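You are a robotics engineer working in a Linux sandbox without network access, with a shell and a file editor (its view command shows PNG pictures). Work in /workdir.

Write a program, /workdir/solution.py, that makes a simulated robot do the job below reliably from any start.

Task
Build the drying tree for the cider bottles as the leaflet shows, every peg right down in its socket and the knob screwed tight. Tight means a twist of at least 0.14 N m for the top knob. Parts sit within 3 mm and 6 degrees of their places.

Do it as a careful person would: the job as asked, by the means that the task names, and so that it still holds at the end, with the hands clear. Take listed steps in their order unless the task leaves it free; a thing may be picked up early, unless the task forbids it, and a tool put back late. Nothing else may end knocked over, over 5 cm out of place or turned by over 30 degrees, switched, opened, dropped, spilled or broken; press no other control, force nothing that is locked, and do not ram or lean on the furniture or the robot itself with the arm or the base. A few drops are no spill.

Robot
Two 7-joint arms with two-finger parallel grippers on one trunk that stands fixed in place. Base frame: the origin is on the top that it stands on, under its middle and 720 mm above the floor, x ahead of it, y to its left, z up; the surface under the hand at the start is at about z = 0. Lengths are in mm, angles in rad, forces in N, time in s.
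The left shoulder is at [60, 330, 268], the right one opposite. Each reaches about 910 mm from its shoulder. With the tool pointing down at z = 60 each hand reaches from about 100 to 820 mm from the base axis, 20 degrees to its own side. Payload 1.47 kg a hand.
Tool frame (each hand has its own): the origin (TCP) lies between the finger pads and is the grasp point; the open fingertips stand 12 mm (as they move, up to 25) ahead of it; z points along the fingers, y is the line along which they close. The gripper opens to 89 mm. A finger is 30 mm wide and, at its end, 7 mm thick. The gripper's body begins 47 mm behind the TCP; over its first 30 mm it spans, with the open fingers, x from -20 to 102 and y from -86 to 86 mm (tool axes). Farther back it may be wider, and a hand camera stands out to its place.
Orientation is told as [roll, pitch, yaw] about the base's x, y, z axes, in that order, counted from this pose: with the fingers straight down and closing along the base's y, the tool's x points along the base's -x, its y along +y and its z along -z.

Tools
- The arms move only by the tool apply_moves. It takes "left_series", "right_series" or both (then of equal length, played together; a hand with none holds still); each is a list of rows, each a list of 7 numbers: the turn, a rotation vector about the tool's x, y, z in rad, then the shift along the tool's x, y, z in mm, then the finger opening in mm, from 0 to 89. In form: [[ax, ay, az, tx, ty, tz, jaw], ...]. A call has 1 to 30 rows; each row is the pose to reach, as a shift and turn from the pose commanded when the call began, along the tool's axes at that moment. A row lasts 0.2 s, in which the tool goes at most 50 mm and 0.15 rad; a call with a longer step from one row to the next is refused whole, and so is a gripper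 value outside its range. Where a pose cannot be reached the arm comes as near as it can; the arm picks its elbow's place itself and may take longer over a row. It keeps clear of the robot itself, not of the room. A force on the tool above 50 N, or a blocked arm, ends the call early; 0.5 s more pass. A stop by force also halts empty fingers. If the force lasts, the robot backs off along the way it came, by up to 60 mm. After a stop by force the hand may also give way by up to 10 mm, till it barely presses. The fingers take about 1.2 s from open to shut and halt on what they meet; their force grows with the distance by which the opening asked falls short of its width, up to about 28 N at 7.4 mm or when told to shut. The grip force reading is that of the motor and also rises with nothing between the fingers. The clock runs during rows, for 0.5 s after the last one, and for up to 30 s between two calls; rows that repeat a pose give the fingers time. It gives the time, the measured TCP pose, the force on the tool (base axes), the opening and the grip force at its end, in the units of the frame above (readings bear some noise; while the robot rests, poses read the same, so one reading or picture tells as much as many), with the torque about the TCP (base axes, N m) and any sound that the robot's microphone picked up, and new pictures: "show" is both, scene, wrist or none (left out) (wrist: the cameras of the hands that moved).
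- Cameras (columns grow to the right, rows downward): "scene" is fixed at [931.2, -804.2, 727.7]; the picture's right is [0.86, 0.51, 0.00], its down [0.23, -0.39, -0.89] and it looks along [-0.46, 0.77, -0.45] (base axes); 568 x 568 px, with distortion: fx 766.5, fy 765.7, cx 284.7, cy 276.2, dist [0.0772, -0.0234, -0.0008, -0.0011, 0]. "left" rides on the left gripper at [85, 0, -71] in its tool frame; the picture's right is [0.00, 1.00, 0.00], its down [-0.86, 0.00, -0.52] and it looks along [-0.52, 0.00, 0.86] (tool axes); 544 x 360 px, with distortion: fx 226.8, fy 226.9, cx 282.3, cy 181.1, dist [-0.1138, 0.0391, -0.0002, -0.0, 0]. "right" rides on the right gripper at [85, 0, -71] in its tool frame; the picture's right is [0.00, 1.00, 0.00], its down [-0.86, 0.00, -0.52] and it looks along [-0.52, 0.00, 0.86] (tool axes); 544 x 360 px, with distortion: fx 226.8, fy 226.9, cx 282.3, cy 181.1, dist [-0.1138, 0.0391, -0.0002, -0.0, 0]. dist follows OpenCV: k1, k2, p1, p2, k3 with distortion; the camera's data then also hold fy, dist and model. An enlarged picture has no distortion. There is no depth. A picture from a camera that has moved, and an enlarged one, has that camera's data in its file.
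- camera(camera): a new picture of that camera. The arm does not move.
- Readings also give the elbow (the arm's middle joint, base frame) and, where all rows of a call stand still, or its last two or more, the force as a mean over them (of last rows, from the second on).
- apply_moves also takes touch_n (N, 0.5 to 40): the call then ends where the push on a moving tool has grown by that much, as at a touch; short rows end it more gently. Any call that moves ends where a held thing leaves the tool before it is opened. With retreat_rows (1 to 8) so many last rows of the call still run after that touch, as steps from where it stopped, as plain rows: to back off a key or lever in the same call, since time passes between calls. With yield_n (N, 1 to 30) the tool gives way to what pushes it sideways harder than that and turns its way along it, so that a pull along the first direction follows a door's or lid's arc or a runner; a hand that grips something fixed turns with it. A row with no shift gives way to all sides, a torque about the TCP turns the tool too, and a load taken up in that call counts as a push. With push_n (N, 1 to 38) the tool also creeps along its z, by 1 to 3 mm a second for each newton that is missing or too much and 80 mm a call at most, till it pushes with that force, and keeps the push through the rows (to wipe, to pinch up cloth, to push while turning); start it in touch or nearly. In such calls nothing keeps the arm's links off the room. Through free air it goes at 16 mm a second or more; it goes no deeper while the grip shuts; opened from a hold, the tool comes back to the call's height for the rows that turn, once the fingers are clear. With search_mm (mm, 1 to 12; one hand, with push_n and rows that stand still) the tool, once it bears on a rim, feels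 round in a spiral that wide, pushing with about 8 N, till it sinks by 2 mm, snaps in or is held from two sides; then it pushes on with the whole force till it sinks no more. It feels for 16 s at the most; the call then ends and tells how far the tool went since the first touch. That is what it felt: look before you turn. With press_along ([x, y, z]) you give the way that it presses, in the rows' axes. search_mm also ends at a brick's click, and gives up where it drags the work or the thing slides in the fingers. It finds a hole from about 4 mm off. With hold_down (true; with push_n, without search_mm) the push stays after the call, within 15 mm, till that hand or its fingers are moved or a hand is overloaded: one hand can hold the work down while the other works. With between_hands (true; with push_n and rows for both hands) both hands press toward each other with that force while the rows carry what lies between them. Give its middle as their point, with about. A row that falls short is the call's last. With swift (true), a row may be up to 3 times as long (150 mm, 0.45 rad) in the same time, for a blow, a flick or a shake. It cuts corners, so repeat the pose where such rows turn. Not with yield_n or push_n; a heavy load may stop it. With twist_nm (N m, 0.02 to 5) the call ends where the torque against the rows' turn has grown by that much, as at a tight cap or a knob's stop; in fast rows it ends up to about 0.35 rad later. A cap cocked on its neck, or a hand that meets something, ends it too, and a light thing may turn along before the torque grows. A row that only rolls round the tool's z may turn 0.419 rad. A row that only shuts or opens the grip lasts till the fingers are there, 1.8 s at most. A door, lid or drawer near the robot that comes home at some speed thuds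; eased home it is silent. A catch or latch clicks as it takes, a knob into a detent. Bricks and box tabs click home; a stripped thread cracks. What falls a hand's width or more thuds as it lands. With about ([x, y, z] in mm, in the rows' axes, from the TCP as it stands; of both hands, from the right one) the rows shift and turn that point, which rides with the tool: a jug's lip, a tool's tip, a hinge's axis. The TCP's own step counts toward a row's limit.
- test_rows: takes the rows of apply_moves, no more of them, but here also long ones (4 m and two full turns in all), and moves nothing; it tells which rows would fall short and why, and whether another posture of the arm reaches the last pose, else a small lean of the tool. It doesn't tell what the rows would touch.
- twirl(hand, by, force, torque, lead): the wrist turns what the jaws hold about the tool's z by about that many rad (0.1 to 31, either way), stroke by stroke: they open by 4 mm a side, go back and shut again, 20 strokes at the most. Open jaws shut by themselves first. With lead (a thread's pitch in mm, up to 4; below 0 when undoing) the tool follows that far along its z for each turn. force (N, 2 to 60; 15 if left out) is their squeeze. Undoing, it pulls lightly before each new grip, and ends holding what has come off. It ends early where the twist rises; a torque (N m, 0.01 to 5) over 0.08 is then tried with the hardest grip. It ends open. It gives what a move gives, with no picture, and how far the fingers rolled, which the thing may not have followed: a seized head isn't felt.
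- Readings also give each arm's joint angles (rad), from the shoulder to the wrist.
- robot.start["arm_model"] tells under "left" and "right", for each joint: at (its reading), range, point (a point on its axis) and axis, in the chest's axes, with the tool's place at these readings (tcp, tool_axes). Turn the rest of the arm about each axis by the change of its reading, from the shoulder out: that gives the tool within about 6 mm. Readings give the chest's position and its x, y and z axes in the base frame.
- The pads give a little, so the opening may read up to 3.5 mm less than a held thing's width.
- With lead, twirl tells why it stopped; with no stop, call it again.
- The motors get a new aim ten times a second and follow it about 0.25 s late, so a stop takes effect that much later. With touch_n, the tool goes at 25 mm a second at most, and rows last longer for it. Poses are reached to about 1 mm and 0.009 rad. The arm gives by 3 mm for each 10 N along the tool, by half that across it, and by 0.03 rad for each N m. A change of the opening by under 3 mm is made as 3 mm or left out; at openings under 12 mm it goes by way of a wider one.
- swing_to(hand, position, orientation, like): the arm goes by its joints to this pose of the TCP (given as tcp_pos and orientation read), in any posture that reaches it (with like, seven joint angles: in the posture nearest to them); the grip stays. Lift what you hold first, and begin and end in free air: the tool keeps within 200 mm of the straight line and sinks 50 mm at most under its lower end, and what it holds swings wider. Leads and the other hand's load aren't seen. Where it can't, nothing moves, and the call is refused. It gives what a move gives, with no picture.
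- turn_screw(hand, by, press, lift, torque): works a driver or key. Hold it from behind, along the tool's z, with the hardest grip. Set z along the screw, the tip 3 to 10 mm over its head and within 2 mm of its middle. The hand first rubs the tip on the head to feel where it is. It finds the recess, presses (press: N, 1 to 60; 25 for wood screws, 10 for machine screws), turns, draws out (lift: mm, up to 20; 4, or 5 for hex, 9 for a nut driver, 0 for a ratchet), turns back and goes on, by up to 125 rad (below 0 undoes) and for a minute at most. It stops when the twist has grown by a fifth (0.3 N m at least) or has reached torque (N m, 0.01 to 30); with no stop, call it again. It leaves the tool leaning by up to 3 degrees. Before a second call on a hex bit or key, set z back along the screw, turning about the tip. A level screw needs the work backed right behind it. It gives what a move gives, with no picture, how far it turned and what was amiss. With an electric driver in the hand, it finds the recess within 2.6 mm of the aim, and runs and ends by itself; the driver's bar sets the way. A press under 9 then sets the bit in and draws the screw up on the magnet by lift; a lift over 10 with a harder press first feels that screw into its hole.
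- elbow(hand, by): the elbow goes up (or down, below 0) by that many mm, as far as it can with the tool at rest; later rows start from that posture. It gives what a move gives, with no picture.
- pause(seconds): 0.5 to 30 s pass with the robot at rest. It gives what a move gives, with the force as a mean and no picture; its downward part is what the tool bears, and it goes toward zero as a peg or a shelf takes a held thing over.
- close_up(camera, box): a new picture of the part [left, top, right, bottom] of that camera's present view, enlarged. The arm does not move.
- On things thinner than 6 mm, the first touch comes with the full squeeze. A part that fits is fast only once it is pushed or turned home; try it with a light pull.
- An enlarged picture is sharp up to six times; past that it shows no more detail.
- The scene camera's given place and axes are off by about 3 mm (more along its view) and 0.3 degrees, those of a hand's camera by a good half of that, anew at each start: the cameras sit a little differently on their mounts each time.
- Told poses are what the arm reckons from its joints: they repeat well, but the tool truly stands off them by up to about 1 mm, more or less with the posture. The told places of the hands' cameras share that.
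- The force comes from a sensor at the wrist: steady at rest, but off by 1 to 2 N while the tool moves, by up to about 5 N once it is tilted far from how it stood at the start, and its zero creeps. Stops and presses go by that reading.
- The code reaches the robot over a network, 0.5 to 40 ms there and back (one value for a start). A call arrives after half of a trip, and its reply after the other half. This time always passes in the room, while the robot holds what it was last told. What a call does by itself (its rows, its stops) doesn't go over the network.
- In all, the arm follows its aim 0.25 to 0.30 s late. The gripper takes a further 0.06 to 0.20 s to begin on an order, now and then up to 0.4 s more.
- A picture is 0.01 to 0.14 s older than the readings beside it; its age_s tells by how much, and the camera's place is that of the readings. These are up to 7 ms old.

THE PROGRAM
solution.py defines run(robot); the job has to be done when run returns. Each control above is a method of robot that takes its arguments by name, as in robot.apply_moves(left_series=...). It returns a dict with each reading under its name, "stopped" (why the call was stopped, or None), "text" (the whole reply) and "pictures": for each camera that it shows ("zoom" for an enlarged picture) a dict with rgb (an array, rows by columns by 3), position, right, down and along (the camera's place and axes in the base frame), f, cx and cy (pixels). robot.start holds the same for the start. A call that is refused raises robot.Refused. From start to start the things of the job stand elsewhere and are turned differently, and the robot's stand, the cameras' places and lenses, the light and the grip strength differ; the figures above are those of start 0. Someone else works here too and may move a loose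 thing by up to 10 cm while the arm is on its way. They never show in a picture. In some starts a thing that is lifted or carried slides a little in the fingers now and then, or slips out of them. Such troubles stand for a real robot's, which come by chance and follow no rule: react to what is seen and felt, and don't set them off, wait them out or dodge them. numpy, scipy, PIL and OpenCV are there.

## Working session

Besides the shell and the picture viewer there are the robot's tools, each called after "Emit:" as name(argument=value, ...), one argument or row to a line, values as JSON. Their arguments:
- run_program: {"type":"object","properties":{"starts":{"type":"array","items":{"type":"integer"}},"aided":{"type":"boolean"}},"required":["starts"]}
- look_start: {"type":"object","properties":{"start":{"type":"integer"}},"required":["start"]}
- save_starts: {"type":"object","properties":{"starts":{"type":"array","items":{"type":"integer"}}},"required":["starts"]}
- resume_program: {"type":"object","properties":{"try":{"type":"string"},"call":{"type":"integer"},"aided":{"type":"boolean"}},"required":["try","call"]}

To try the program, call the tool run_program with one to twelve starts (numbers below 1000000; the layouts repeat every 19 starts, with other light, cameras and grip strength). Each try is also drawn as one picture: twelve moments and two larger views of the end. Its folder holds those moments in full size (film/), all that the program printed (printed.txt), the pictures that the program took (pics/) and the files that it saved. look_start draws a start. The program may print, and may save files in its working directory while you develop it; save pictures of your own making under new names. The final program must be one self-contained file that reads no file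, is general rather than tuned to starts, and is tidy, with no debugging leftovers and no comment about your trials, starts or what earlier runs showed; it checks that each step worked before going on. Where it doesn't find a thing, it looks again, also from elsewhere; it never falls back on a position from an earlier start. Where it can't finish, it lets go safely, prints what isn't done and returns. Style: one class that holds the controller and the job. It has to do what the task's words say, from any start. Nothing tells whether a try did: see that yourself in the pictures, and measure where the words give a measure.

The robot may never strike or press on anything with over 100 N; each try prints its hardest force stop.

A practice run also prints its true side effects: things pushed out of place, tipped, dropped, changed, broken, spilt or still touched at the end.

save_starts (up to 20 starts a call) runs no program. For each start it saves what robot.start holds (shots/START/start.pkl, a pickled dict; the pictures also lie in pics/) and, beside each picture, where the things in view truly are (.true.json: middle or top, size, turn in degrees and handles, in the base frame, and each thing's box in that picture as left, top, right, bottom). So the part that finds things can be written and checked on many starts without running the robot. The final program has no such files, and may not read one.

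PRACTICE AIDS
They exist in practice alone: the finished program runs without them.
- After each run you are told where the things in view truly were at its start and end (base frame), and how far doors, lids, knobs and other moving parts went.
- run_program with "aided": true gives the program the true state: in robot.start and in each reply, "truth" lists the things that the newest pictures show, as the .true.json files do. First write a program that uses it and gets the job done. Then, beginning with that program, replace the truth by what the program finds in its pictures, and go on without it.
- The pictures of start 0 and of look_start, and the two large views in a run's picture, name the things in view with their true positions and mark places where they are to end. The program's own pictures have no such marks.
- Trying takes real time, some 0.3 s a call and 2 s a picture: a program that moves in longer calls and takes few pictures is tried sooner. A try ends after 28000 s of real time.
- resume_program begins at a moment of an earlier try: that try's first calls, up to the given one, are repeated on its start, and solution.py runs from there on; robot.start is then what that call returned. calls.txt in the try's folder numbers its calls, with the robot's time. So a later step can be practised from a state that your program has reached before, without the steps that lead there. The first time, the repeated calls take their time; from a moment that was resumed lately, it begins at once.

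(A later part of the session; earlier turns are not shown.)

Emit:
run_program(
  starts=[100,101,102,103,104,105,109,110],
  aided=true,
)

```text
start 100: the program ran to its end; ended at 612 s after 397 calls; force stops 0; side effects: none; picture: runs/028_start100/film.png
truly, at the start (base frame, mm): drip dish middle [416.0, 66.0, 35.0], turned -126.0 degrees; red tier middle [329.0, -200.0, 68.0], turned 38.0 degrees; green tier middle [639.0, 185.0, 63.0], turned 175.0 degrees; bottle peg middle [158.0, -134.0, 66.0], turned 57.0 degrees; bottle peg middle [186.0, -90.0, 66.0], turned 57.0 degrees; bottle peg middle [215.0, -47.0, 66.0], turned 57.0 degrees; bottle peg middle [114.0, -105.0, 66.0], turned 57.0 degrees; bottle peg middle [143.0, -62.0, 66.0], turned 57.0 degrees; bottle peg middle [171.0, -18.0, 66.0], turned 57.0 degrees; bottle peg middle [520.0, 319.0, 66.0], turned 26.0 degrees; bottle peg middle [567.0, 341.0, 66.0], turned 26.0 degrees; bottle peg middle [614.0, 364.0, 66.0], turned 26.0 degrees; bottle peg middle [497.0, 365.0, 66.0], turned 26.0 degrees; bottle peg middle [544.0, 388.0, 66.0], turned 26.0 degrees; bottle peg middle [591.0, 411.0, 66.0], turned 26.0 degrees; top knob middle [767.0, 287.0, 18.0], turned -37.0 degrees
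truly, at the end (base frame, mm): drip dish middle [416.0, 66.0, 35.0], turned -126.0 degrees; red tier middle [416.0, 66.0, 118.0], turned 54.0 degrees; green tier middle [639.0, 185.0, 63.0], turned 175.0 degrees; bottle peg middle [158.0, -134.0, 66.0], turned 57.0 degrees; bottle peg middle [186.0, -90.0, 66.0], turned 57.0 degrees; bottle peg middle [215.0, -47.0, 66.0], turned 57.0 degrees; bottle peg middle [114.0, -105.0, 66.0], turned 57.0 degrees; bottle peg middle [143.0, -62.0, 66.0], turned 57.0 degrees; bottle peg middle [171.0, -18.0, 66.0], turned 57.0 degrees; bottle peg middle [352.0, 72.0, 121.0], turned -41.0 degrees; bottle peg middle [567.0, 342.0, 66.0], turned 26.0 degrees; bottle peg middle [443.0, 8.0, 121.0], turned -67.0 degrees; bottle peg middle [479.0, 60.0, 121.0], turned 30.0 degrees; bottle peg middle [378.0, 14.0, 121.0], turned -36.0 degrees; bottle peg middle [390.0, 125.0, 121.0], turned 50.0 degrees; top knob middle [767.0, 287.0, 18.0], turned -37.0 degrees
Setback: the peg 1 is not where it was
Setback: not found: rack 0
Setback: not found: rack 0
Setback: not found: rack 0
Setback: not found: rack 0
Setback: not found: rack 0
Setback: not found: rack 0
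Setback: not found: rack 0
Not done: the red tier's pegs, the green tier, the knob, the green tier's pegs, centring the tiers, parking the hands
calls 397 t 611.9 cpu 82

start 101: the program ran to its end; ended at 532 s after 348 calls; force stops 0; side effects: none; picture: runs/028_start101/film.png
truly, at the start (base frame, mm): drip dish middle [392.0, 116.0, 35.0], turned 52.0 degrees; red tier middle [260.0, -221.0, 68.0], turned 60.0 degrees; green tier middle [676.0, 153.0, 63.0], turned -140.0 degrees; bottle peg middle [156.0, -88.0, 66.0], turned 27.0 degrees; bottle peg middle [202.0, -64.0, 66.0], turned 27.0 degrees; bottle peg middle [248.0, -40.0, 66.0], turned 27.0 degrees; bottle peg middle [132.0, -42.0, 66.0], turned 27.0 degrees; bottle peg middle [178.0, -18.0, 66.0], turned 27.0 degrees; bottle peg middle [224.0, 6.0, 66.0], turned 27.0 degrees; bottle peg middle [557.0, 295.0, 66.0], turned 26.0 degrees; bottle peg middle [603.0, 318.0, 66.0], turned 26.0 degrees; bottle peg middle [650.0, 341.0, 66.0], turned 26.0 degrees; bottle peg middle [534.0, 342.0, 66.0], turned 26.0 degrees; bottle peg middle [580.0, 365.0, 66.0], turned 26.0 degrees; bottle peg middle [627.0, 388.0, 66.0], turned 26.0 degrees; top knob middle [727.0, 275.0, 18.0], turned 93.0 degrees
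truly, at the end (base frame, mm): drip dish middle [392.0, 116.0, 35.0], turned 52.0 degrees; red tier middle [392.0, 117.0, 118.0], turned 113.0 degrees; green tier middle [676.0, 153.0, 63.0], turned -140.0 degrees; bottle peg middle [156.0, -88.0, 66.0], turned 27.0 degrees; bottle peg middle [202.0, -64.0, 66.0], turned 27.0 degrees; bottle peg middle [248.0, -40.0, 66.0], turned 27.0 degrees; bottle peg middle [132.0, -42.0, 66.0], turned 27.0 degrees; bottle peg middle [178.0, -18.0, 66.0], turned 27.0 degrees; bottle peg middle [224.0, 6.0, 66.0], turned 27.0 degrees; bottle peg middle [328.0, 124.0, 121.0], turned -97.0 degrees; bottle peg middle [603.0, 317.0, 66.0], turned 26.0 degrees; bottle peg middle [418.0, 57.0, 121.0], turned -31.0 degrees; bottle peg middle [533.0, 341.0, 66.0], turned 26.0 degrees; bottle peg middle [367.0, 176.0, 121.0], turned -3.0 degrees; bottle peg middle [354.0, 64.0, 121.0], turned -93.0 degrees; top knob middle [727.0, 275.0, 18.0], turned 93.0 degrees
Setback: the peg 3 is not where it was
Setback: not found: rack 0
Setback: not found: rack 0
Setback: not found: rack 0
Setback: not found: rack 0
Setback: not found: rack 0
Setback: not found: rack 0
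Setback: not found: rack 0
Not done: the red tier's pegs, the green tier, the knob, the green tier's pegs, centring the tiers, parking the hands
calls 348 t 532.4 cpu 70

start 102: the program ran to its end; ended at 567 s after 362 calls; force stops 0; side effects: none; picture: runs/028_start102/film.png
truly, at the start (base frame, mm): drip dish middle [394.0, 165.0, 35.0], turned 42.0 degrees; red tier middle [364.0, -141.0, 68.0], turned 46.0 degrees; green tier middle [695.0, 181.0, 63.0], turned 146.0 degrees; bottle peg middle [193.0, -82.0, 66.0], turned 25.0 degrees; bottle peg middle [240.0, -60.0, 66.0], turned 25.0 degrees; bottle peg middle [287.0, -38.0, 66.0], turned 25.0 degrees; bottle peg middle [171.0, -35.0, 66.0], turned 25.0 degrees; bottle peg middle [218.0, -13.0, 66.0], turned 25.0 degrees; bottle peg middle [265.0, 9.0, 66.0], turned 25.0 degrees; bottle peg middle [604.0, 307.0, 66.0], turned 54.0 degrees; bottle peg middle [634.0, 349.0, 66.0], turned 54.0 degrees; bottle peg middle [665.0, 391.0, 66.0], turned 54.0 degrees; bottle peg middle [562.0, 338.0, 66.0], turned 54.0 degrees; bottle peg middle [592.0, 380.0, 66.0], turned 54.0 degrees; bottle peg middle [623.0, 422.0, 66.0], turned 54.0 degrees; top knob middle [763.0, 349.0, 18.0], turned 39.0 degrees
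truly, at the end (base frame, mm): drip dish middle [394.0, 165.0, 35.0], turned 42.0 degrees; red tier middle [394.0, 165.0, 118.0], turned 40.0 degrees; green tier middle [695.0, 181.0, 63.0], turned 146.0 degrees; bottle peg middle [193.0, -82.0, 66.0], turned 25.0 degrees; bottle peg middle [240.0, -60.0, 66.0], turned 25.0 degrees; bottle peg middle [287.0, -38.0, 66.0], turned 25.0 degrees; bottle peg middle [171.0, -35.0, 66.0], turned 25.0 degrees; bottle peg middle [218.0, -13.0, 66.0], turned 25.0 degrees; bottle peg middle [265.0, 9.0, 66.0], turned 25.0 degrees; bottle peg middle [604.0, 307.0, 66.0], turned 54.0 degrees; bottle peg middle [444.0, 207.0, 121.0], turned 105.0 degrees; bottle peg middle [383.0, 229.0, 121.0], turned 66.0 degrees; bottle peg middle [345.0, 123.0, 121.0], turned -25.0 degrees; bottle peg middle [455.0, 144.0, 121.0], turned 55.0 degrees; bottle peg middle [333.0, 189.0, 121.0], turned 15.0 degrees; top knob middle [763.0, 349.0, 18.0], turned 39.0 degrees
Setback: the peg 8 is not where it was
Setback: not found: rack 1
Setback: not found: rack 1
Setback: not found: rack 1
Setback: not found: rack 1
Setback: not found: rack 1
Setback: not found: rack 1
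Setback: not found: rack 1
Not done: the red tier's pegs, the green tier, the knob, the green tier's pegs, centring the tiers, parking the hands
calls 362 t 566.7 cpu 77

start 103: the program ran to its end; ended at 599 s after 392 calls; force stops 0; side effects: none; picture: runs/028_start103/film.png
truly, at the start (base frame, mm): drip dish middle [347.0, 105.0, 35.0], turned -56.0 degrees; red tier middle [305.0, -174.0, 68.0], turned -19.0 degrees; green tier middle [609.0, 175.0, 63.0], turned -43.0 degrees; bottle peg middle [120.0, -142.0, 66.0], turned 29.0 degrees; bottle peg middle [165.0, -117.0, 66.0], turned 29.0 degrees; bottle peg middle [210.0, -92.0, 66.0], turned 29.0 degrees; bottle peg middle [94.0, -97.0, 66.0], turned 29.0 degrees; bottle peg middle [140.0, -71.0, 66.0], turned 29.0 degrees; bottle peg middle [185.0, -46.0, 66.0], turned 29.0 degrees; bottle peg middle [536.0, 273.0, 66.0], turned 77.0 degrees; bottle peg middle [548.0, 323.0, 66.0], turned 77.0 degrees; bottle peg middle [560.0, 374.0, 66.0], turned 77.0 degrees; bottle peg middle [486.0, 285.0, 66.0], turned 77.0 degrees; bottle peg middle [498.0, 335.0, 66.0], turned 77.0 degrees; bottle peg middle [510.0, 386.0, 66.0], turned 77.0 degrees; top knob middle [758.0, 248.0, 18.0], turned 62.0 degrees
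truly, at the end (base frame, mm): drip dish middle [347.0, 105.0, 35.0], turned -56.0 degrees; red tier middle [347.0, 105.0, 118.0], turned 4.0 degrees; green tier middle [609.0, 175.0, 63.0], turned -43.0 degrees; bottle peg middle [120.0, -142.0, 66.0], turned 29.0 degrees; bottle peg middle [165.0, -117.0, 66.0], turned 29.0 degrees; bottle peg middle [210.0, -92.0, 66.0], turned 29.0 degrees; bottle peg middle [94.0, -97.0, 66.0], turned 29.0 degrees; bottle peg middle [140.0, -71.0, 66.0], turned 29.0 degrees; bottle peg middle [185.0, -46.0, 66.0], turned 29.0 degrees; bottle peg middle [374.0, 163.0, 121.0], turned 101.0 degrees; bottle peg middle [548.0, 322.0, 66.0], turned 77.0 degrees; bottle peg middle [283.0, 99.0, 121.0], turned -60.0 degrees; bottle peg middle [311.0, 158.0, 121.0], turned 125.0 degrees; bottle peg middle [319.0, 46.0, 121.0], turned -2.0 degrees; bottle peg middle [411.0, 109.0, 121.0], turned 39.0 degrees; top knob middle [758.0, 248.0, 18.0], turned 62.0 degrees
Setback: the peg 1 is not where it was
Setback: not found: rack 0
Setback: not found: rack 0
Setback: not found: rack 0
Setback: not found: rack 0
Setback: not found: rack 0
Setback: not found: rack 0
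Setback: not found: rack 0
Not done: the red tier's pegs, the green tier, the knob, the green tier's pegs, centring the tiers, parking the hands
calls 392 t 599.4 cpu 80

start 104: the program ran to its end; ended at 551 s after 361 calls; force stops 0; side effects: none; picture: runs/028_start104/film.png
truly, at the start (base frame, mm): drip dish middle [357.0, 84.0, 35.0], turned 61.0 degrees; red tier middle [268.0, -221.0, 68.0], turned 164.0 degrees; green tier middle [645.0, 145.0, 63.0], turned 43.0 degrees; bottle peg middle [140.0, -163.0, 66.0], turned 35.0 degrees; bottle peg middle [183.0, -133.0, 66.0], turned 35.0 degrees; bottle peg middle [225.0, -103.0, 66.0], turned 35.0 degrees; bottle peg middle [110.0, -120.0, 66.0], turned 35.0 degrees; bottle peg middle [153.0, -90.0, 66.0], turned 35.0 degrees; bottle peg middle [195.0, -60.0, 66.0], turned 35.0 degrees; bottle peg middle [569.0, 275.0, 66.0], turned 36.0 degrees; bottle peg middle [611.0, 305.0, 66.0], turned 36.0 degrees; bottle peg middle [653.0, 336.0, 66.0], turned 36.0 degrees; bottle peg middle [538.0, 317.0, 66.0], turned 36.0 degrees; bottle peg middle [580.0, 347.0, 66.0], turned 36.0 degrees; bottle peg middle [622.0, 378.0, 66.0], turned 36.0 degrees; top knob middle [774.0, 283.0, 18.0], turned 28.0 degrees
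truly, at the end (base frame, mm): drip dish middle [357.0, 84.0, 35.0], turned 61.0 degrees; red tier middle [357.0, 84.0, 118.0], turned -180.0 degrees; green tier middle [645.0, 145.0, 63.0], turned 43.0 degrees; bottle peg middle [140.0, -163.0, 66.0], turned 35.0 degrees; bottle peg middle [183.0, -133.0, 66.0], turned 35.0 degrees; bottle peg middle [225.0, -103.0, 66.0], turned 35.0 degrees; bottle peg middle [110.0, -120.0, 66.0], turned 35.0 degrees; bottle peg middle [153.0, -90.0, 66.0], turned 35.0 degrees; bottle peg middle [195.0, -60.0, 66.0], turned 35.0 degrees; bottle peg middle [325.0, 139.0, 121.0], turned 5.0 degrees; bottle peg middle [611.0, 305.0, 66.0], turned 36.0 degrees; bottle peg middle [293.0, 83.0, 121.0], turned -116.0 degrees; bottle peg middle [390.0, 140.0, 121.0], turned 61.0 degrees; bottle peg middle [325.0, 27.0, 121.0], turned -30.0 degrees; bottle peg middle [622.0, 378.0, 66.0], turned 36.0 degrees; top knob middle [774.0, 283.0, 18.0], turned 28.0 degrees
Setback: the peg 9 is not where it was
Setback: not found: rack 1
Setback: not found: rack 1
Setback: not found: rack 1
Setback: not found: rack 1
Setback: not found: rack 1
Setback: not found: rack 1
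Setback: not found: rack 1
Not done: the red tier's pegs, the green tier, the knob, the green tier's pegs, centring the tiers, parking the hands
calls 361 t 551.3 cpu 74

start 105: the program ran to its end; ended at 616 s after 415 calls; force stops 0; side effects: none; picture: runs/028_start105/film.png
truly, at the start (base frame, mm): drip dish middle [426.0, 75.0, 35.0], turned -129.0 degrees; red tier middle [316.0, -134.0, 68.0], turned 65.0 degrees; green tier middle [696.0, 185.0, 63.0], turned 71.0 degrees; bottle peg middle [142.0, -79.0, 66.0], turned 35.0 degrees; bottle peg middle [185.0, -49.0, 66.0], turned 35.0 degrees; bottle peg middle [228.0, -20.0, 66.0], turned 35.0 degrees; bottle peg middle [113.0, -37.0, 66.0], turned 35.0 degrees; bottle peg middle [155.0, -7.0, 66.0], turned 35.0 degrees; bottle peg middle [198.0, 23.0, 66.0], turned 35.0 degrees; bottle peg middle [602.0, 280.0, 66.0], turned 54.0 degrees; bottle peg middle [632.0, 322.0, 66.0], turned 54.0 degrees; bottle peg middle [663.0, 364.0, 66.0], turned 54.0 degrees; bottle peg middle [560.0, 310.0, 66.0], turned 54.0 degrees; bottle peg middle [590.0, 353.0, 66.0], turned 54.0 degrees; bottle peg middle [621.0, 395.0, 66.0], turned 54.0 degrees; top knob middle [800.0, 264.0, 18.0], turned 17.0 degrees
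truly, at the end (base frame, mm): drip dish middle [426.0, 75.0, 35.0], turned -129.0 degrees; red tier middle [426.0, 76.0, 118.0], turned 112.0 degrees; green tier middle [696.0, 185.0, 63.0], turned 71.0 degrees; bottle peg middle [142.0, -79.0, 66.0], turned 35.0 degrees; bottle peg middle [185.0, -49.0, 66.0], turned 35.0 degrees; bottle peg middle [228.0, -20.0, 66.0], turned 35.0 degrees; bottle peg middle [113.0, -37.0, 66.0], turned 35.0 degrees; bottle peg middle [155.0, -7.0, 66.0], turned 35.0 degrees; bottle peg middle [198.0, 23.0, 66.0], turned 35.0 degrees; bottle peg middle [602.0, 280.0, 66.0], turned 54.0 degrees; bottle peg middle [363.0, 84.0, 121.0], turned -72.0 degrees; bottle peg middle [402.0, 135.0, 121.0], turned 80.0 degrees; bottle peg middle [489.0, 67.0, 121.0], turned 57.0 degrees; bottle peg middle [387.0, 24.0, 121.0], turned 17.0 degrees; bottle peg middle [452.0, 17.0, 121.0], turned 57.0 degrees; top knob middle [800.0, 264.0, 18.0], turned 17.0 degrees
Setback: the red is not where it was
Setback: the peg 2 is not where it was
Setback: not found: rack 0
Setback: not found: rack 0
Setback: not found: rack 0
Setback: not found: rack 0
Setback: not found: rack 0
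Setback: not found: rack 0
Setback: not found: rack 0
Not done: the red tier's pegs, the green tier, the knob, the green tier's pegs, centring the tiers, parking the hands
calls 415 t 616.0 cpu 84

start 109: the program ran to its end; ended at 383 s after 296 calls; force stops 0; side effects: tree lower on the floor; picture: runs/028_start109/film.png
truly, at the start (base frame, mm): drip dish middle [412.0, 155.0, 35.0], turned 137.0 degrees; red tier middle [219.0, -128.0, 68.0], turned -12.0 degrees; green tier middle [617.0, 311.0, 63.0], turned 34.0 degrees; bottle peg middle [109.0, 33.0, 66.0], turned 40.0 degrees; bottle peg middle [149.0, 66.0, 66.0], turned 40.0 degrees; bottle peg middle [189.0, 99.0, 66.0], turned 40.0 degrees; bottle peg middle [76.0, 73.0, 66.0], turned 40.0 degrees; bottle peg middle [116.0, 106.0, 66.0], turned 40.0 degrees; bottle peg middle [156.0, 139.0, 66.0], turned 40.0 degrees; bottle peg middle [491.0, 413.0, 66.0], turned 49.0 degrees; bottle peg middle [525.0, 452.0, 66.0], turned 49.0 degrees; bottle peg middle [558.0, 492.0, 66.0], turned 49.0 degrees; bottle peg middle [451.0, 447.0, 66.0], turned 49.0 degrees; bottle peg middle [485.0, 486.0, 66.0], turned 49.0 degrees; bottle peg middle [519.0, 526.0, 66.0], turned 49.0 degrees; top knob middle [810.0, 327.0, 18.0], turned 153.0 degrees
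truly, at the end (base frame, mm): drip dish middle [412.0, 155.0, 35.0], turned 137.0 degrees; red tier middle [712.0, -90.0, -684.0], turned -171.0 degrees; green tier middle [617.0, 311.0, 63.0], turned 34.0 degrees; bottle peg middle [109.0, 33.0, 66.0], turned 40.0 degrees; bottle peg middle [149.0, 66.0, 66.0], turned 40.0 degrees; bottle peg middle [189.0, 99.0, 66.0], turned 40.0 degrees; bottle peg middle [76.0, 73.0, 66.0], turned 40.0 degrees; bottle peg middle [116.0, 106.0, 66.0], turned 40.0 degrees; bottle peg middle [156.0, 139.0, 66.0], turned 40.0 degrees; bottle peg middle [491.0, 413.0, 66.0], turned 49.0 degrees; bottle peg middle [525.0, 452.0, 66.0], turned 49.0 degrees; bottle peg middle [558.0, 492.0, 66.0], turned 49.0 degrees; bottle peg middle [451.0, 447.0, 66.0], turned 49.0 degrees; bottle peg middle [485.0, 486.0, 66.0], turned 49.0 degrees; bottle peg middle [519.0, 526.0, 66.0], turned 49.0 degrees; top knob middle [810.0, 327.0, 18.0], turned 153.0 degrees
Setback: the red slipped out of the left hand
Setback: not found: red
Setback: not found: red
Setback: not found: red
Setback: not found: red
Setback: not found: red
Setback: not found: red
Setback: not found: red
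Not done: the red tier, the red tier's pegs, the green tier, the knob, the green tier's pegs, centring the tiers, parking the hands
calls 296 t 382.9 cpu 33

start 110: the program ran to its end; ended at 884 s after 479 calls; force stops 0; side effects: none; picture: runs/028_start110/film.png
truly, at the start (base frame, mm): drip dish middle [392.0, 140.0, 35.0], turned 47.0 degrees; red tier middle [342.0, -131.0, 68.0], turned 119.0 degrees; green tier middle [689.0, 160.0, 63.0], turned 146.0 degrees; bottle peg middle [210.0, -107.0, 66.0], turned 68.0 degrees; bottle peg middle [230.0, -59.0, 66.0], turned 68.0 degrees; bottle peg middle [249.0, -11.0, 66.0], turned 68.0 degrees; bottle peg middle [162.0, -87.0, 66.0], turned 68.0 degrees; bottle peg middle [181.0, -39.0, 66.0], turned 68.0 degrees; bottle peg middle [201.0, 9.0, 66.0], turned 68.0 degrees; bottle peg middle [615.0, 270.0, 66.0], turned 35.0 degrees; bottle peg middle [658.0, 299.0, 66.0], turned 35.0 degrees; bottle peg middle [700.0, 329.0, 66.0], turned 35.0 degrees; bottle peg middle [585.0, 312.0, 66.0], turned 35.0 degrees; bottle peg middle [628.0, 342.0, 66.0], turned 35.0 degrees; bottle peg middle [671.0, 372.0, 66.0], turned 35.0 degrees; top knob middle [782.0, 210.0, 18.0], turned 59.0 degrees
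truly, at the end (base frame, mm): drip dish middle [392.0, 140.0, 35.0], turned 47.0 degrees; red tier middle [392.0, 140.0, 118.0], turned 163.0 degrees; green tier middle [393.0, 140.0, 228.0], turned 133.0 degrees; bottle peg middle [210.0, -107.0, 66.0], turned 68.0 degrees; bottle peg middle [230.0, -59.0, 66.0], turned 68.0 degrees; bottle peg middle [249.0, -11.0, 66.0], turned 68.0 degrees; bottle peg middle [162.0, -87.0, 66.0], turned 68.0 degrees; bottle peg middle [181.0, -39.0, 66.0], turned 68.0 degrees; bottle peg middle [201.0, 9.0, 66.0], turned 68.0 degrees; bottle peg middle [407.0, 78.0, 121.0], turned -12.0 degrees; bottle peg middle [331.0, 159.0, 121.0], turned -17.0 degrees; bottle peg middle [454.0, 122.0, 121.0], turned 18.0 degrees; bottle peg middle [440.0, 184.0, 121.0], turned 43.0 degrees; bottle peg middle [346.0, 96.0, 121.0], turned -47.0 degrees; top knob middle [393.0, 140.0, 298.0], turned 104.0 degrees; leaflet middle [420.0, 578.0, 133.0], turned 51.0 degrees
Setback: the peg 0 is not where it was
Setback: not found: rack 0
Setback: not found: rack 0
Setback: not found: rack 0
Setback: not found: rack 0
Setback: not found: rack 0
Setback: not found: rack 0
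Setback: not found: rack 0
Not done: the green tier's pegs, centring the tiers, parking the hands
calls 479 t 884.1 cpu 81
```

```bash
cd /workdir && grep -h 'measure rack' runs/028_start100/log.txt | head -3 | cut -c1-120; sed -n '/fetch red/,/FAIL in put_tier/p' runs/028_start109/log.txt | grep -v -E '^(left|right|chest)' | cut -c1-170 | head -30; grep -E 'densest|fit_fallen' runs/028_start109/log.txt | head -5; cat runs/028_*/log.txt | grep stands_out | awk '{print $3, $5}' | tr '\n' ';'
```

```text
  5 measure rack 0 True share 0.83 [555.47 365.42   1.87] yaw 26.1 moved [-4.53  5.42  1.87] 
  6 measure rack 1 True share 0.92 [555.45 365.4    1.91] yaw 26.1 moved [-4.55  5.4   1.91] 
  61 measure rack 1 True share 0.89 [556.48 364.94  -0.05] yaw 26.1 moved [ 1.03 -0.45 -1.96] 
40 t=56.2 fetch red left 0.0
  41 58.1 apply l  [300.4, 570.5, 419.9] [0.0, -0.004, -2.355] F [0.3, 0.2, -0.1] w 88.8 0.1 
  42 60.5 swing r  [506.8, -104.3, 375.2] [-0.066, 0.141, 2.791] F [0.7, -0.2, 0.5] w 88.8 0.1 
  43 62.2 swing r  [475.1, -412.1, 405.1] [-0.054, 0.028, 2.504] F [1.4, -0.9, 0.1] w 88.8 0.0 
  44 63.7 swing r  [300.0, -569.4, 420.0] [-0.003, -0.002, 2.36] F [0.8, -0.5, 0.1] w 88.8 0.1 
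  travel right cost -55.0 posture off 0.03
  45 66.9 swing l  [218.8, -128.1, 180.9] [0.0, 0.003, 1.888] F [0.3, 0.2, 0.0] w 88.8 0.1 
  travel left cost 0.0 posture off 0.05
  46 67.8 apply l  [218.9, -127.1, 181.0] [0.0, 0.003, 1.88] F [0.3, 0.1, -0.1] w 88.8 0.0 
  47 measure red True share 0.86 [ 219.62 -129.43    0.45] yaw -12.0 moved [ 0.89 -1.44 -0.75] err [ 0.47 -1.19 -0.05] yaw -0.0 tilt 0.2/0
  48 69.5 apply l  [218.6, -129.1, 140.8] [0.0, 0.003, 1.88] F [0.2, 0.1, -0.1] w 88.8 0.1 
  49 measure red True share 0.80 [ 219.82 -129.56    0.1 ] yaw -12.0 moved [ 0.2  -0.13 -0.35] err [ 0.65 -1.26 -0.4 ] yaw -0.0 tilt 0.3/0
  50 70.8 apply l  [219.8, -129.1, 135.5] [0.0, 0.003, 1.889] F [0.1, -0.1, 0.1] w 88.8 0.0 
  51 73.4 apply l {'touch_n': 6} [219.5, -128.7, 94.5] [0.0, 0.001, 1.889] F [0.1, 0.0, -0.1] w 88.8 0.0 
  52 75.7 apply l  [219.5, -128.8, 94.6] [-0.001, 0.002, 1.882] F [0.2, 0.0, 0.0] w 42.0 27.2 
  53 77.1 apply l  [219.6, -128.6, 130.2] [-0.001, 0.004, 1.882] F [0.0, 0.2, -1.6] w 42.0 27.1 
  54 78.4 apply l  [219.0, -128.1, 235.2] [-0.002, 0.009, 1.881] F [0.3, 0.2, -0.5] w 22.0 1.7 ['heard: thud', 'stopped in row 5 (left hand): the held thing left the tool
54 SLIP the red slipped out of the left hand w: [7.9, -281.9, 557.0]
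heard: thud
stopped in row 5 (left hand): the held thing left the tool; the commanded pose is now the measured one
54 FAIL in fetch: the red slipped out of the left hand
54 FAIL in take: the red slipped out of the left hand
54 FAIL in put_tier: the red slipped out of the left hand
  densest red [ 219.64 -129.45    0.  ] None
  densest red [ 219.64 -129.45    0.  ] None
  densest red [ 219.64 -129.45    0.  ] None
  densest red [ 219.64 -129.45    0.  ] None
  densest red [ 219.64 -129.45    0.  ] None
8.1 0.69;8.2 0.66;-0.4 0.86;-0.5 0.78;-1.5 0.81;0.1 0.77;0.1 0.58;-0.8 0.74;-1.2 0.66;2.5 0.83;-0.3 0.78;-1.9 0.76;-1.0 0.72;0.2 0.85;5.7 0.69;0.5 0.58;-0.4 0.43;18.3 0.61;-0.5 0.83;-1.0 0.74;-0.7 0.69;11.3 0.55;11.2 0.43;6.5 0.69;6.3 0.69;0.2 0.83;0.2 0.62;0.5 0.82;-0.9 0.85;0.8 0.83;-1.0 0.75;0.2 0.83;-1.1 0.82;0.8 0.89;
```

View /workdir/runs/028_start109/film.png

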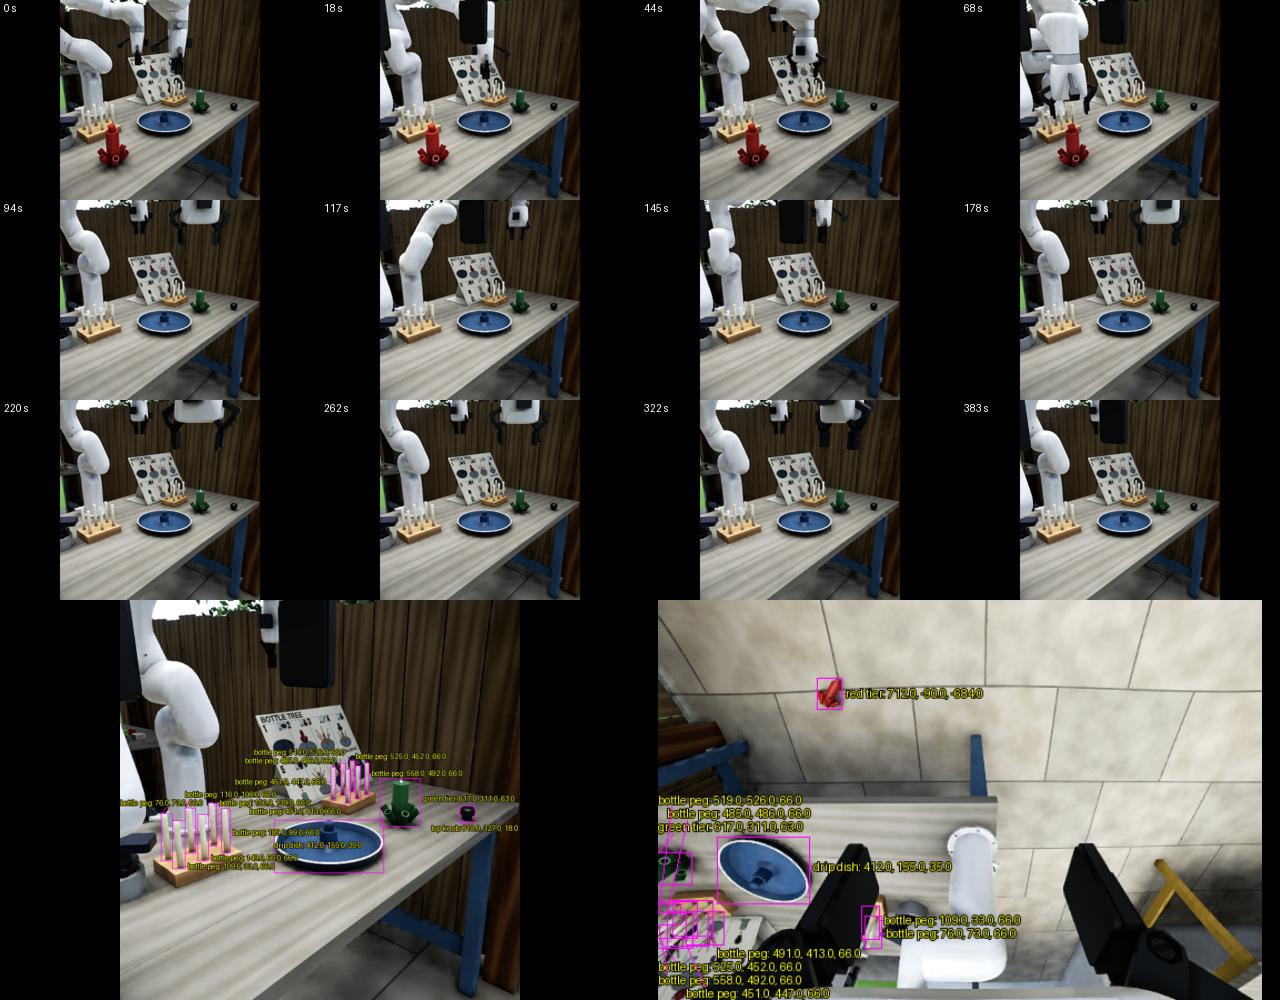

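```bash
cd /workdir && for r in 023_start28 023_start30; do grep -n -B5 -A12 'SLIP' runs/$r/log.txt | grep -v -E '^[0-9]+-(left|right|chest)' | cut -c1-330 | head -16; done; sed -n 54,56p runs/028_start109/calls.txt | cut -c1-200; ls runs/028_start109/film
```

```text
15-  13 17.1 apply l {'touch_n': 6} [268.5, -221.2, 99.6] [0.006, 0.002, 2.339] F [0.0, -0.2, -0.1] w 88.8 0.2 
16-  14 19.6 apply l  [268.5, -221.1, 99.5] [0.006, 0.002, 2.339] F [-0.1, -0.1, 0.1] w 42.0 26.8 
17-  15 20.9 apply l  [267.8, -220.7, 134.8] [0.004, 0.002, 2.339] F [0.0, 0.0, -1.7] w 42.0 27.4 
18-  16 22.4 apply l  [267.6, -221.0, 241.2] [0.006, 0.003, 2.339] F [0.0, -0.2, -0.2] w 38.8 1.0 ['heard: thud']
19-  17 23.0 swing l  [267.9, -221.3, 240.4] [0.006, 0.003, 2.339] F [0.0, -0.1, -0.2] w 5.6 1.7 ['stopped (left hand): the held thing left the tool']
20:17 SLIP the red slipped out of the left hand right_joint angles: [0.122, -0.552, -0.599, 1.878, -0.304, 1.726, 0.332]
24-stopped (left hand): the held thing left the tool; the commanded pose is now the measured one
25-  18 25.6 pause r {'seconds': 2} [300.4, -570.6, 419.7] [0.0, 0.002, 2.358] F [-0.1, -0.2, 0.3] w 88.8 0.1 
26-  truth scene [('drip dish', [357.0, 84.0, 35.0], 61.0, 0), ('red tier', [362.0, -90.0, 36.0], 134.0, 110), ('green tier', [645.0, 145.0, 63.0], 43.0, 0), ('bottle peg', [140.0, -163.0, 66.0], 35.0, 0), ('bottle peg', [183.0, -133.0, 66.0], 35.0, 0), ('bottle peg', [225.0, -103.0, 66.0], 35.0, 0), ('bottle peg', [110.0, -120.
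27-  truth left [('drip dish', [357.0, 84.0, 35.0], 61.0, 0), ('red tier', [362.0, -90.0, 36.0], 134.0, 110), ('green tier', [645.0, 145.0, 63.0], 43.0, 0), ('bottle peg', [140.0, -163.0, 66.0], 35.0, 0), ('bottle peg', [183.0, -133.0, 66.0], 35.0, 0), ('bottle peg', [225.0, -103.0, 66.0], 35.0, 0), ('bottle peg', [110.0, -120.0
28-  truth right [('drip dish', [357.0, 84.0, 35.0], 61.0, 0), ('red tier', [362.0, -90.0, 36.0], 134.0, 110), ('green tier', [645.0, 145.0, 63.0], 43.0, 0), ('bottle peg', [140.0, -163.0, 66.0], 35.0, 0), ('bottle peg', [183.0, -133.0, 66.0], 35.0, 0), ('bottle peg', [225.0, -103.0, 66.0], 35.0, 0), ('bottle peg', [110.0, -120.
195-  151 224.6 apply l  [714.9, 342.8, 176.9] [0.003, 0.004, 1.501] F [-0.1, -0.1, -0.4] w 36.4 28.2 
196-  152 226.8 swing l  [393.8, 134.8, 178.0] [0.002, 0.005, 1.986] F [0.3, -0.2, -0.3] w 36.4 27.5 
197-  travel left cost 0.0 posture off 0.05
198-  SLID? knob there [0.21 0.38 0.2 ] -0.2864777058168792
199-  154 228.6 swing l  [620.8, 232.0, 198.9] [0.012, -0.011, 1.693] F [0.3, 5.6, -2.1] w 0.0 15.4 ['heard: thud', 'stopped (left hand): the held thing left the tool']
200:154 SLIP the knob slipped out of the left hand 0.415, -0.023, 1.894, -0.01, 1.66, 0.007]
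204-heard: thud
205-stopped (left hand): the held thing left the tool; the commanded pose is now the measured one
206-  155 231.1 pause r {'seconds': 2} [300.1, -571.3, 419.3] [0.002, 0.003, 2.359] F [-0.3, 0.2, -0.8] w 88.7 0.0 
207-  truth scene [('drip dish', [394.0, 135.0, 35.0], 39.0, 0), ('red tier', [297.0, -169.0, 68.0], 93.0, 0), ('green tier', [563.0, 178.0, 43.0], -58.0, 102), ('bottle peg', [176.0, -120.0, 66.0], 71.0, 0), ('bottle peg', [205.0, -76.0, 66.0], 57.0, 0), ('bottle peg', [233.0, -32.0, 66.0], 57.0, 0), ('bottle peg', [133.0, -92.
208-  truth left [('drip dish', [394.0, 135.0, 35.0], 39.0, 0), ('red tier', [297.0, -169.0, 68.0], 93.0, 0), ('green tier', [563.0, 178.0, 43.0], -58.0, 102), ('bottle peg', [176.0, -120.0, 66.0], 71.0, 0), ('bottle peg', [205.0, -76.0, 66.0], 57.0, 0), ('bottle peg', [233.0, -32.0, 66.0], 57.0, 0), ('bottle peg', [133.0, -92.0
209-  truth right [('drip dish', [394.0, 135.0, 35.0], 39.0, 0), ('red tier', [297.0, -169.0, 68.0], 93.0, 0), ('green tier', [563.0, 178.0, 43.0], -58.0, 102), ('bottle peg', [176.0, -120.0, 66.0], 71.0, 0), ('bottle peg', [205.0, -76.0, 66.0], 57.0, 0), ('bottle peg', [233.0, -32.0, 66.0], 57.0, 0), ('bottle peg', [133.0, -92.
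54 78.4 s apply_moves
55 80.1 s apply_moves
56 81.3 s apply_moves
00_0s.png
01_18s.png
02_44s.png
03_68s.png
04_94s.png
05_117s.png
06_145s.png
07_178s.png
08_220s.png
09_262s.png
10_322s.png
11_383s.png
```

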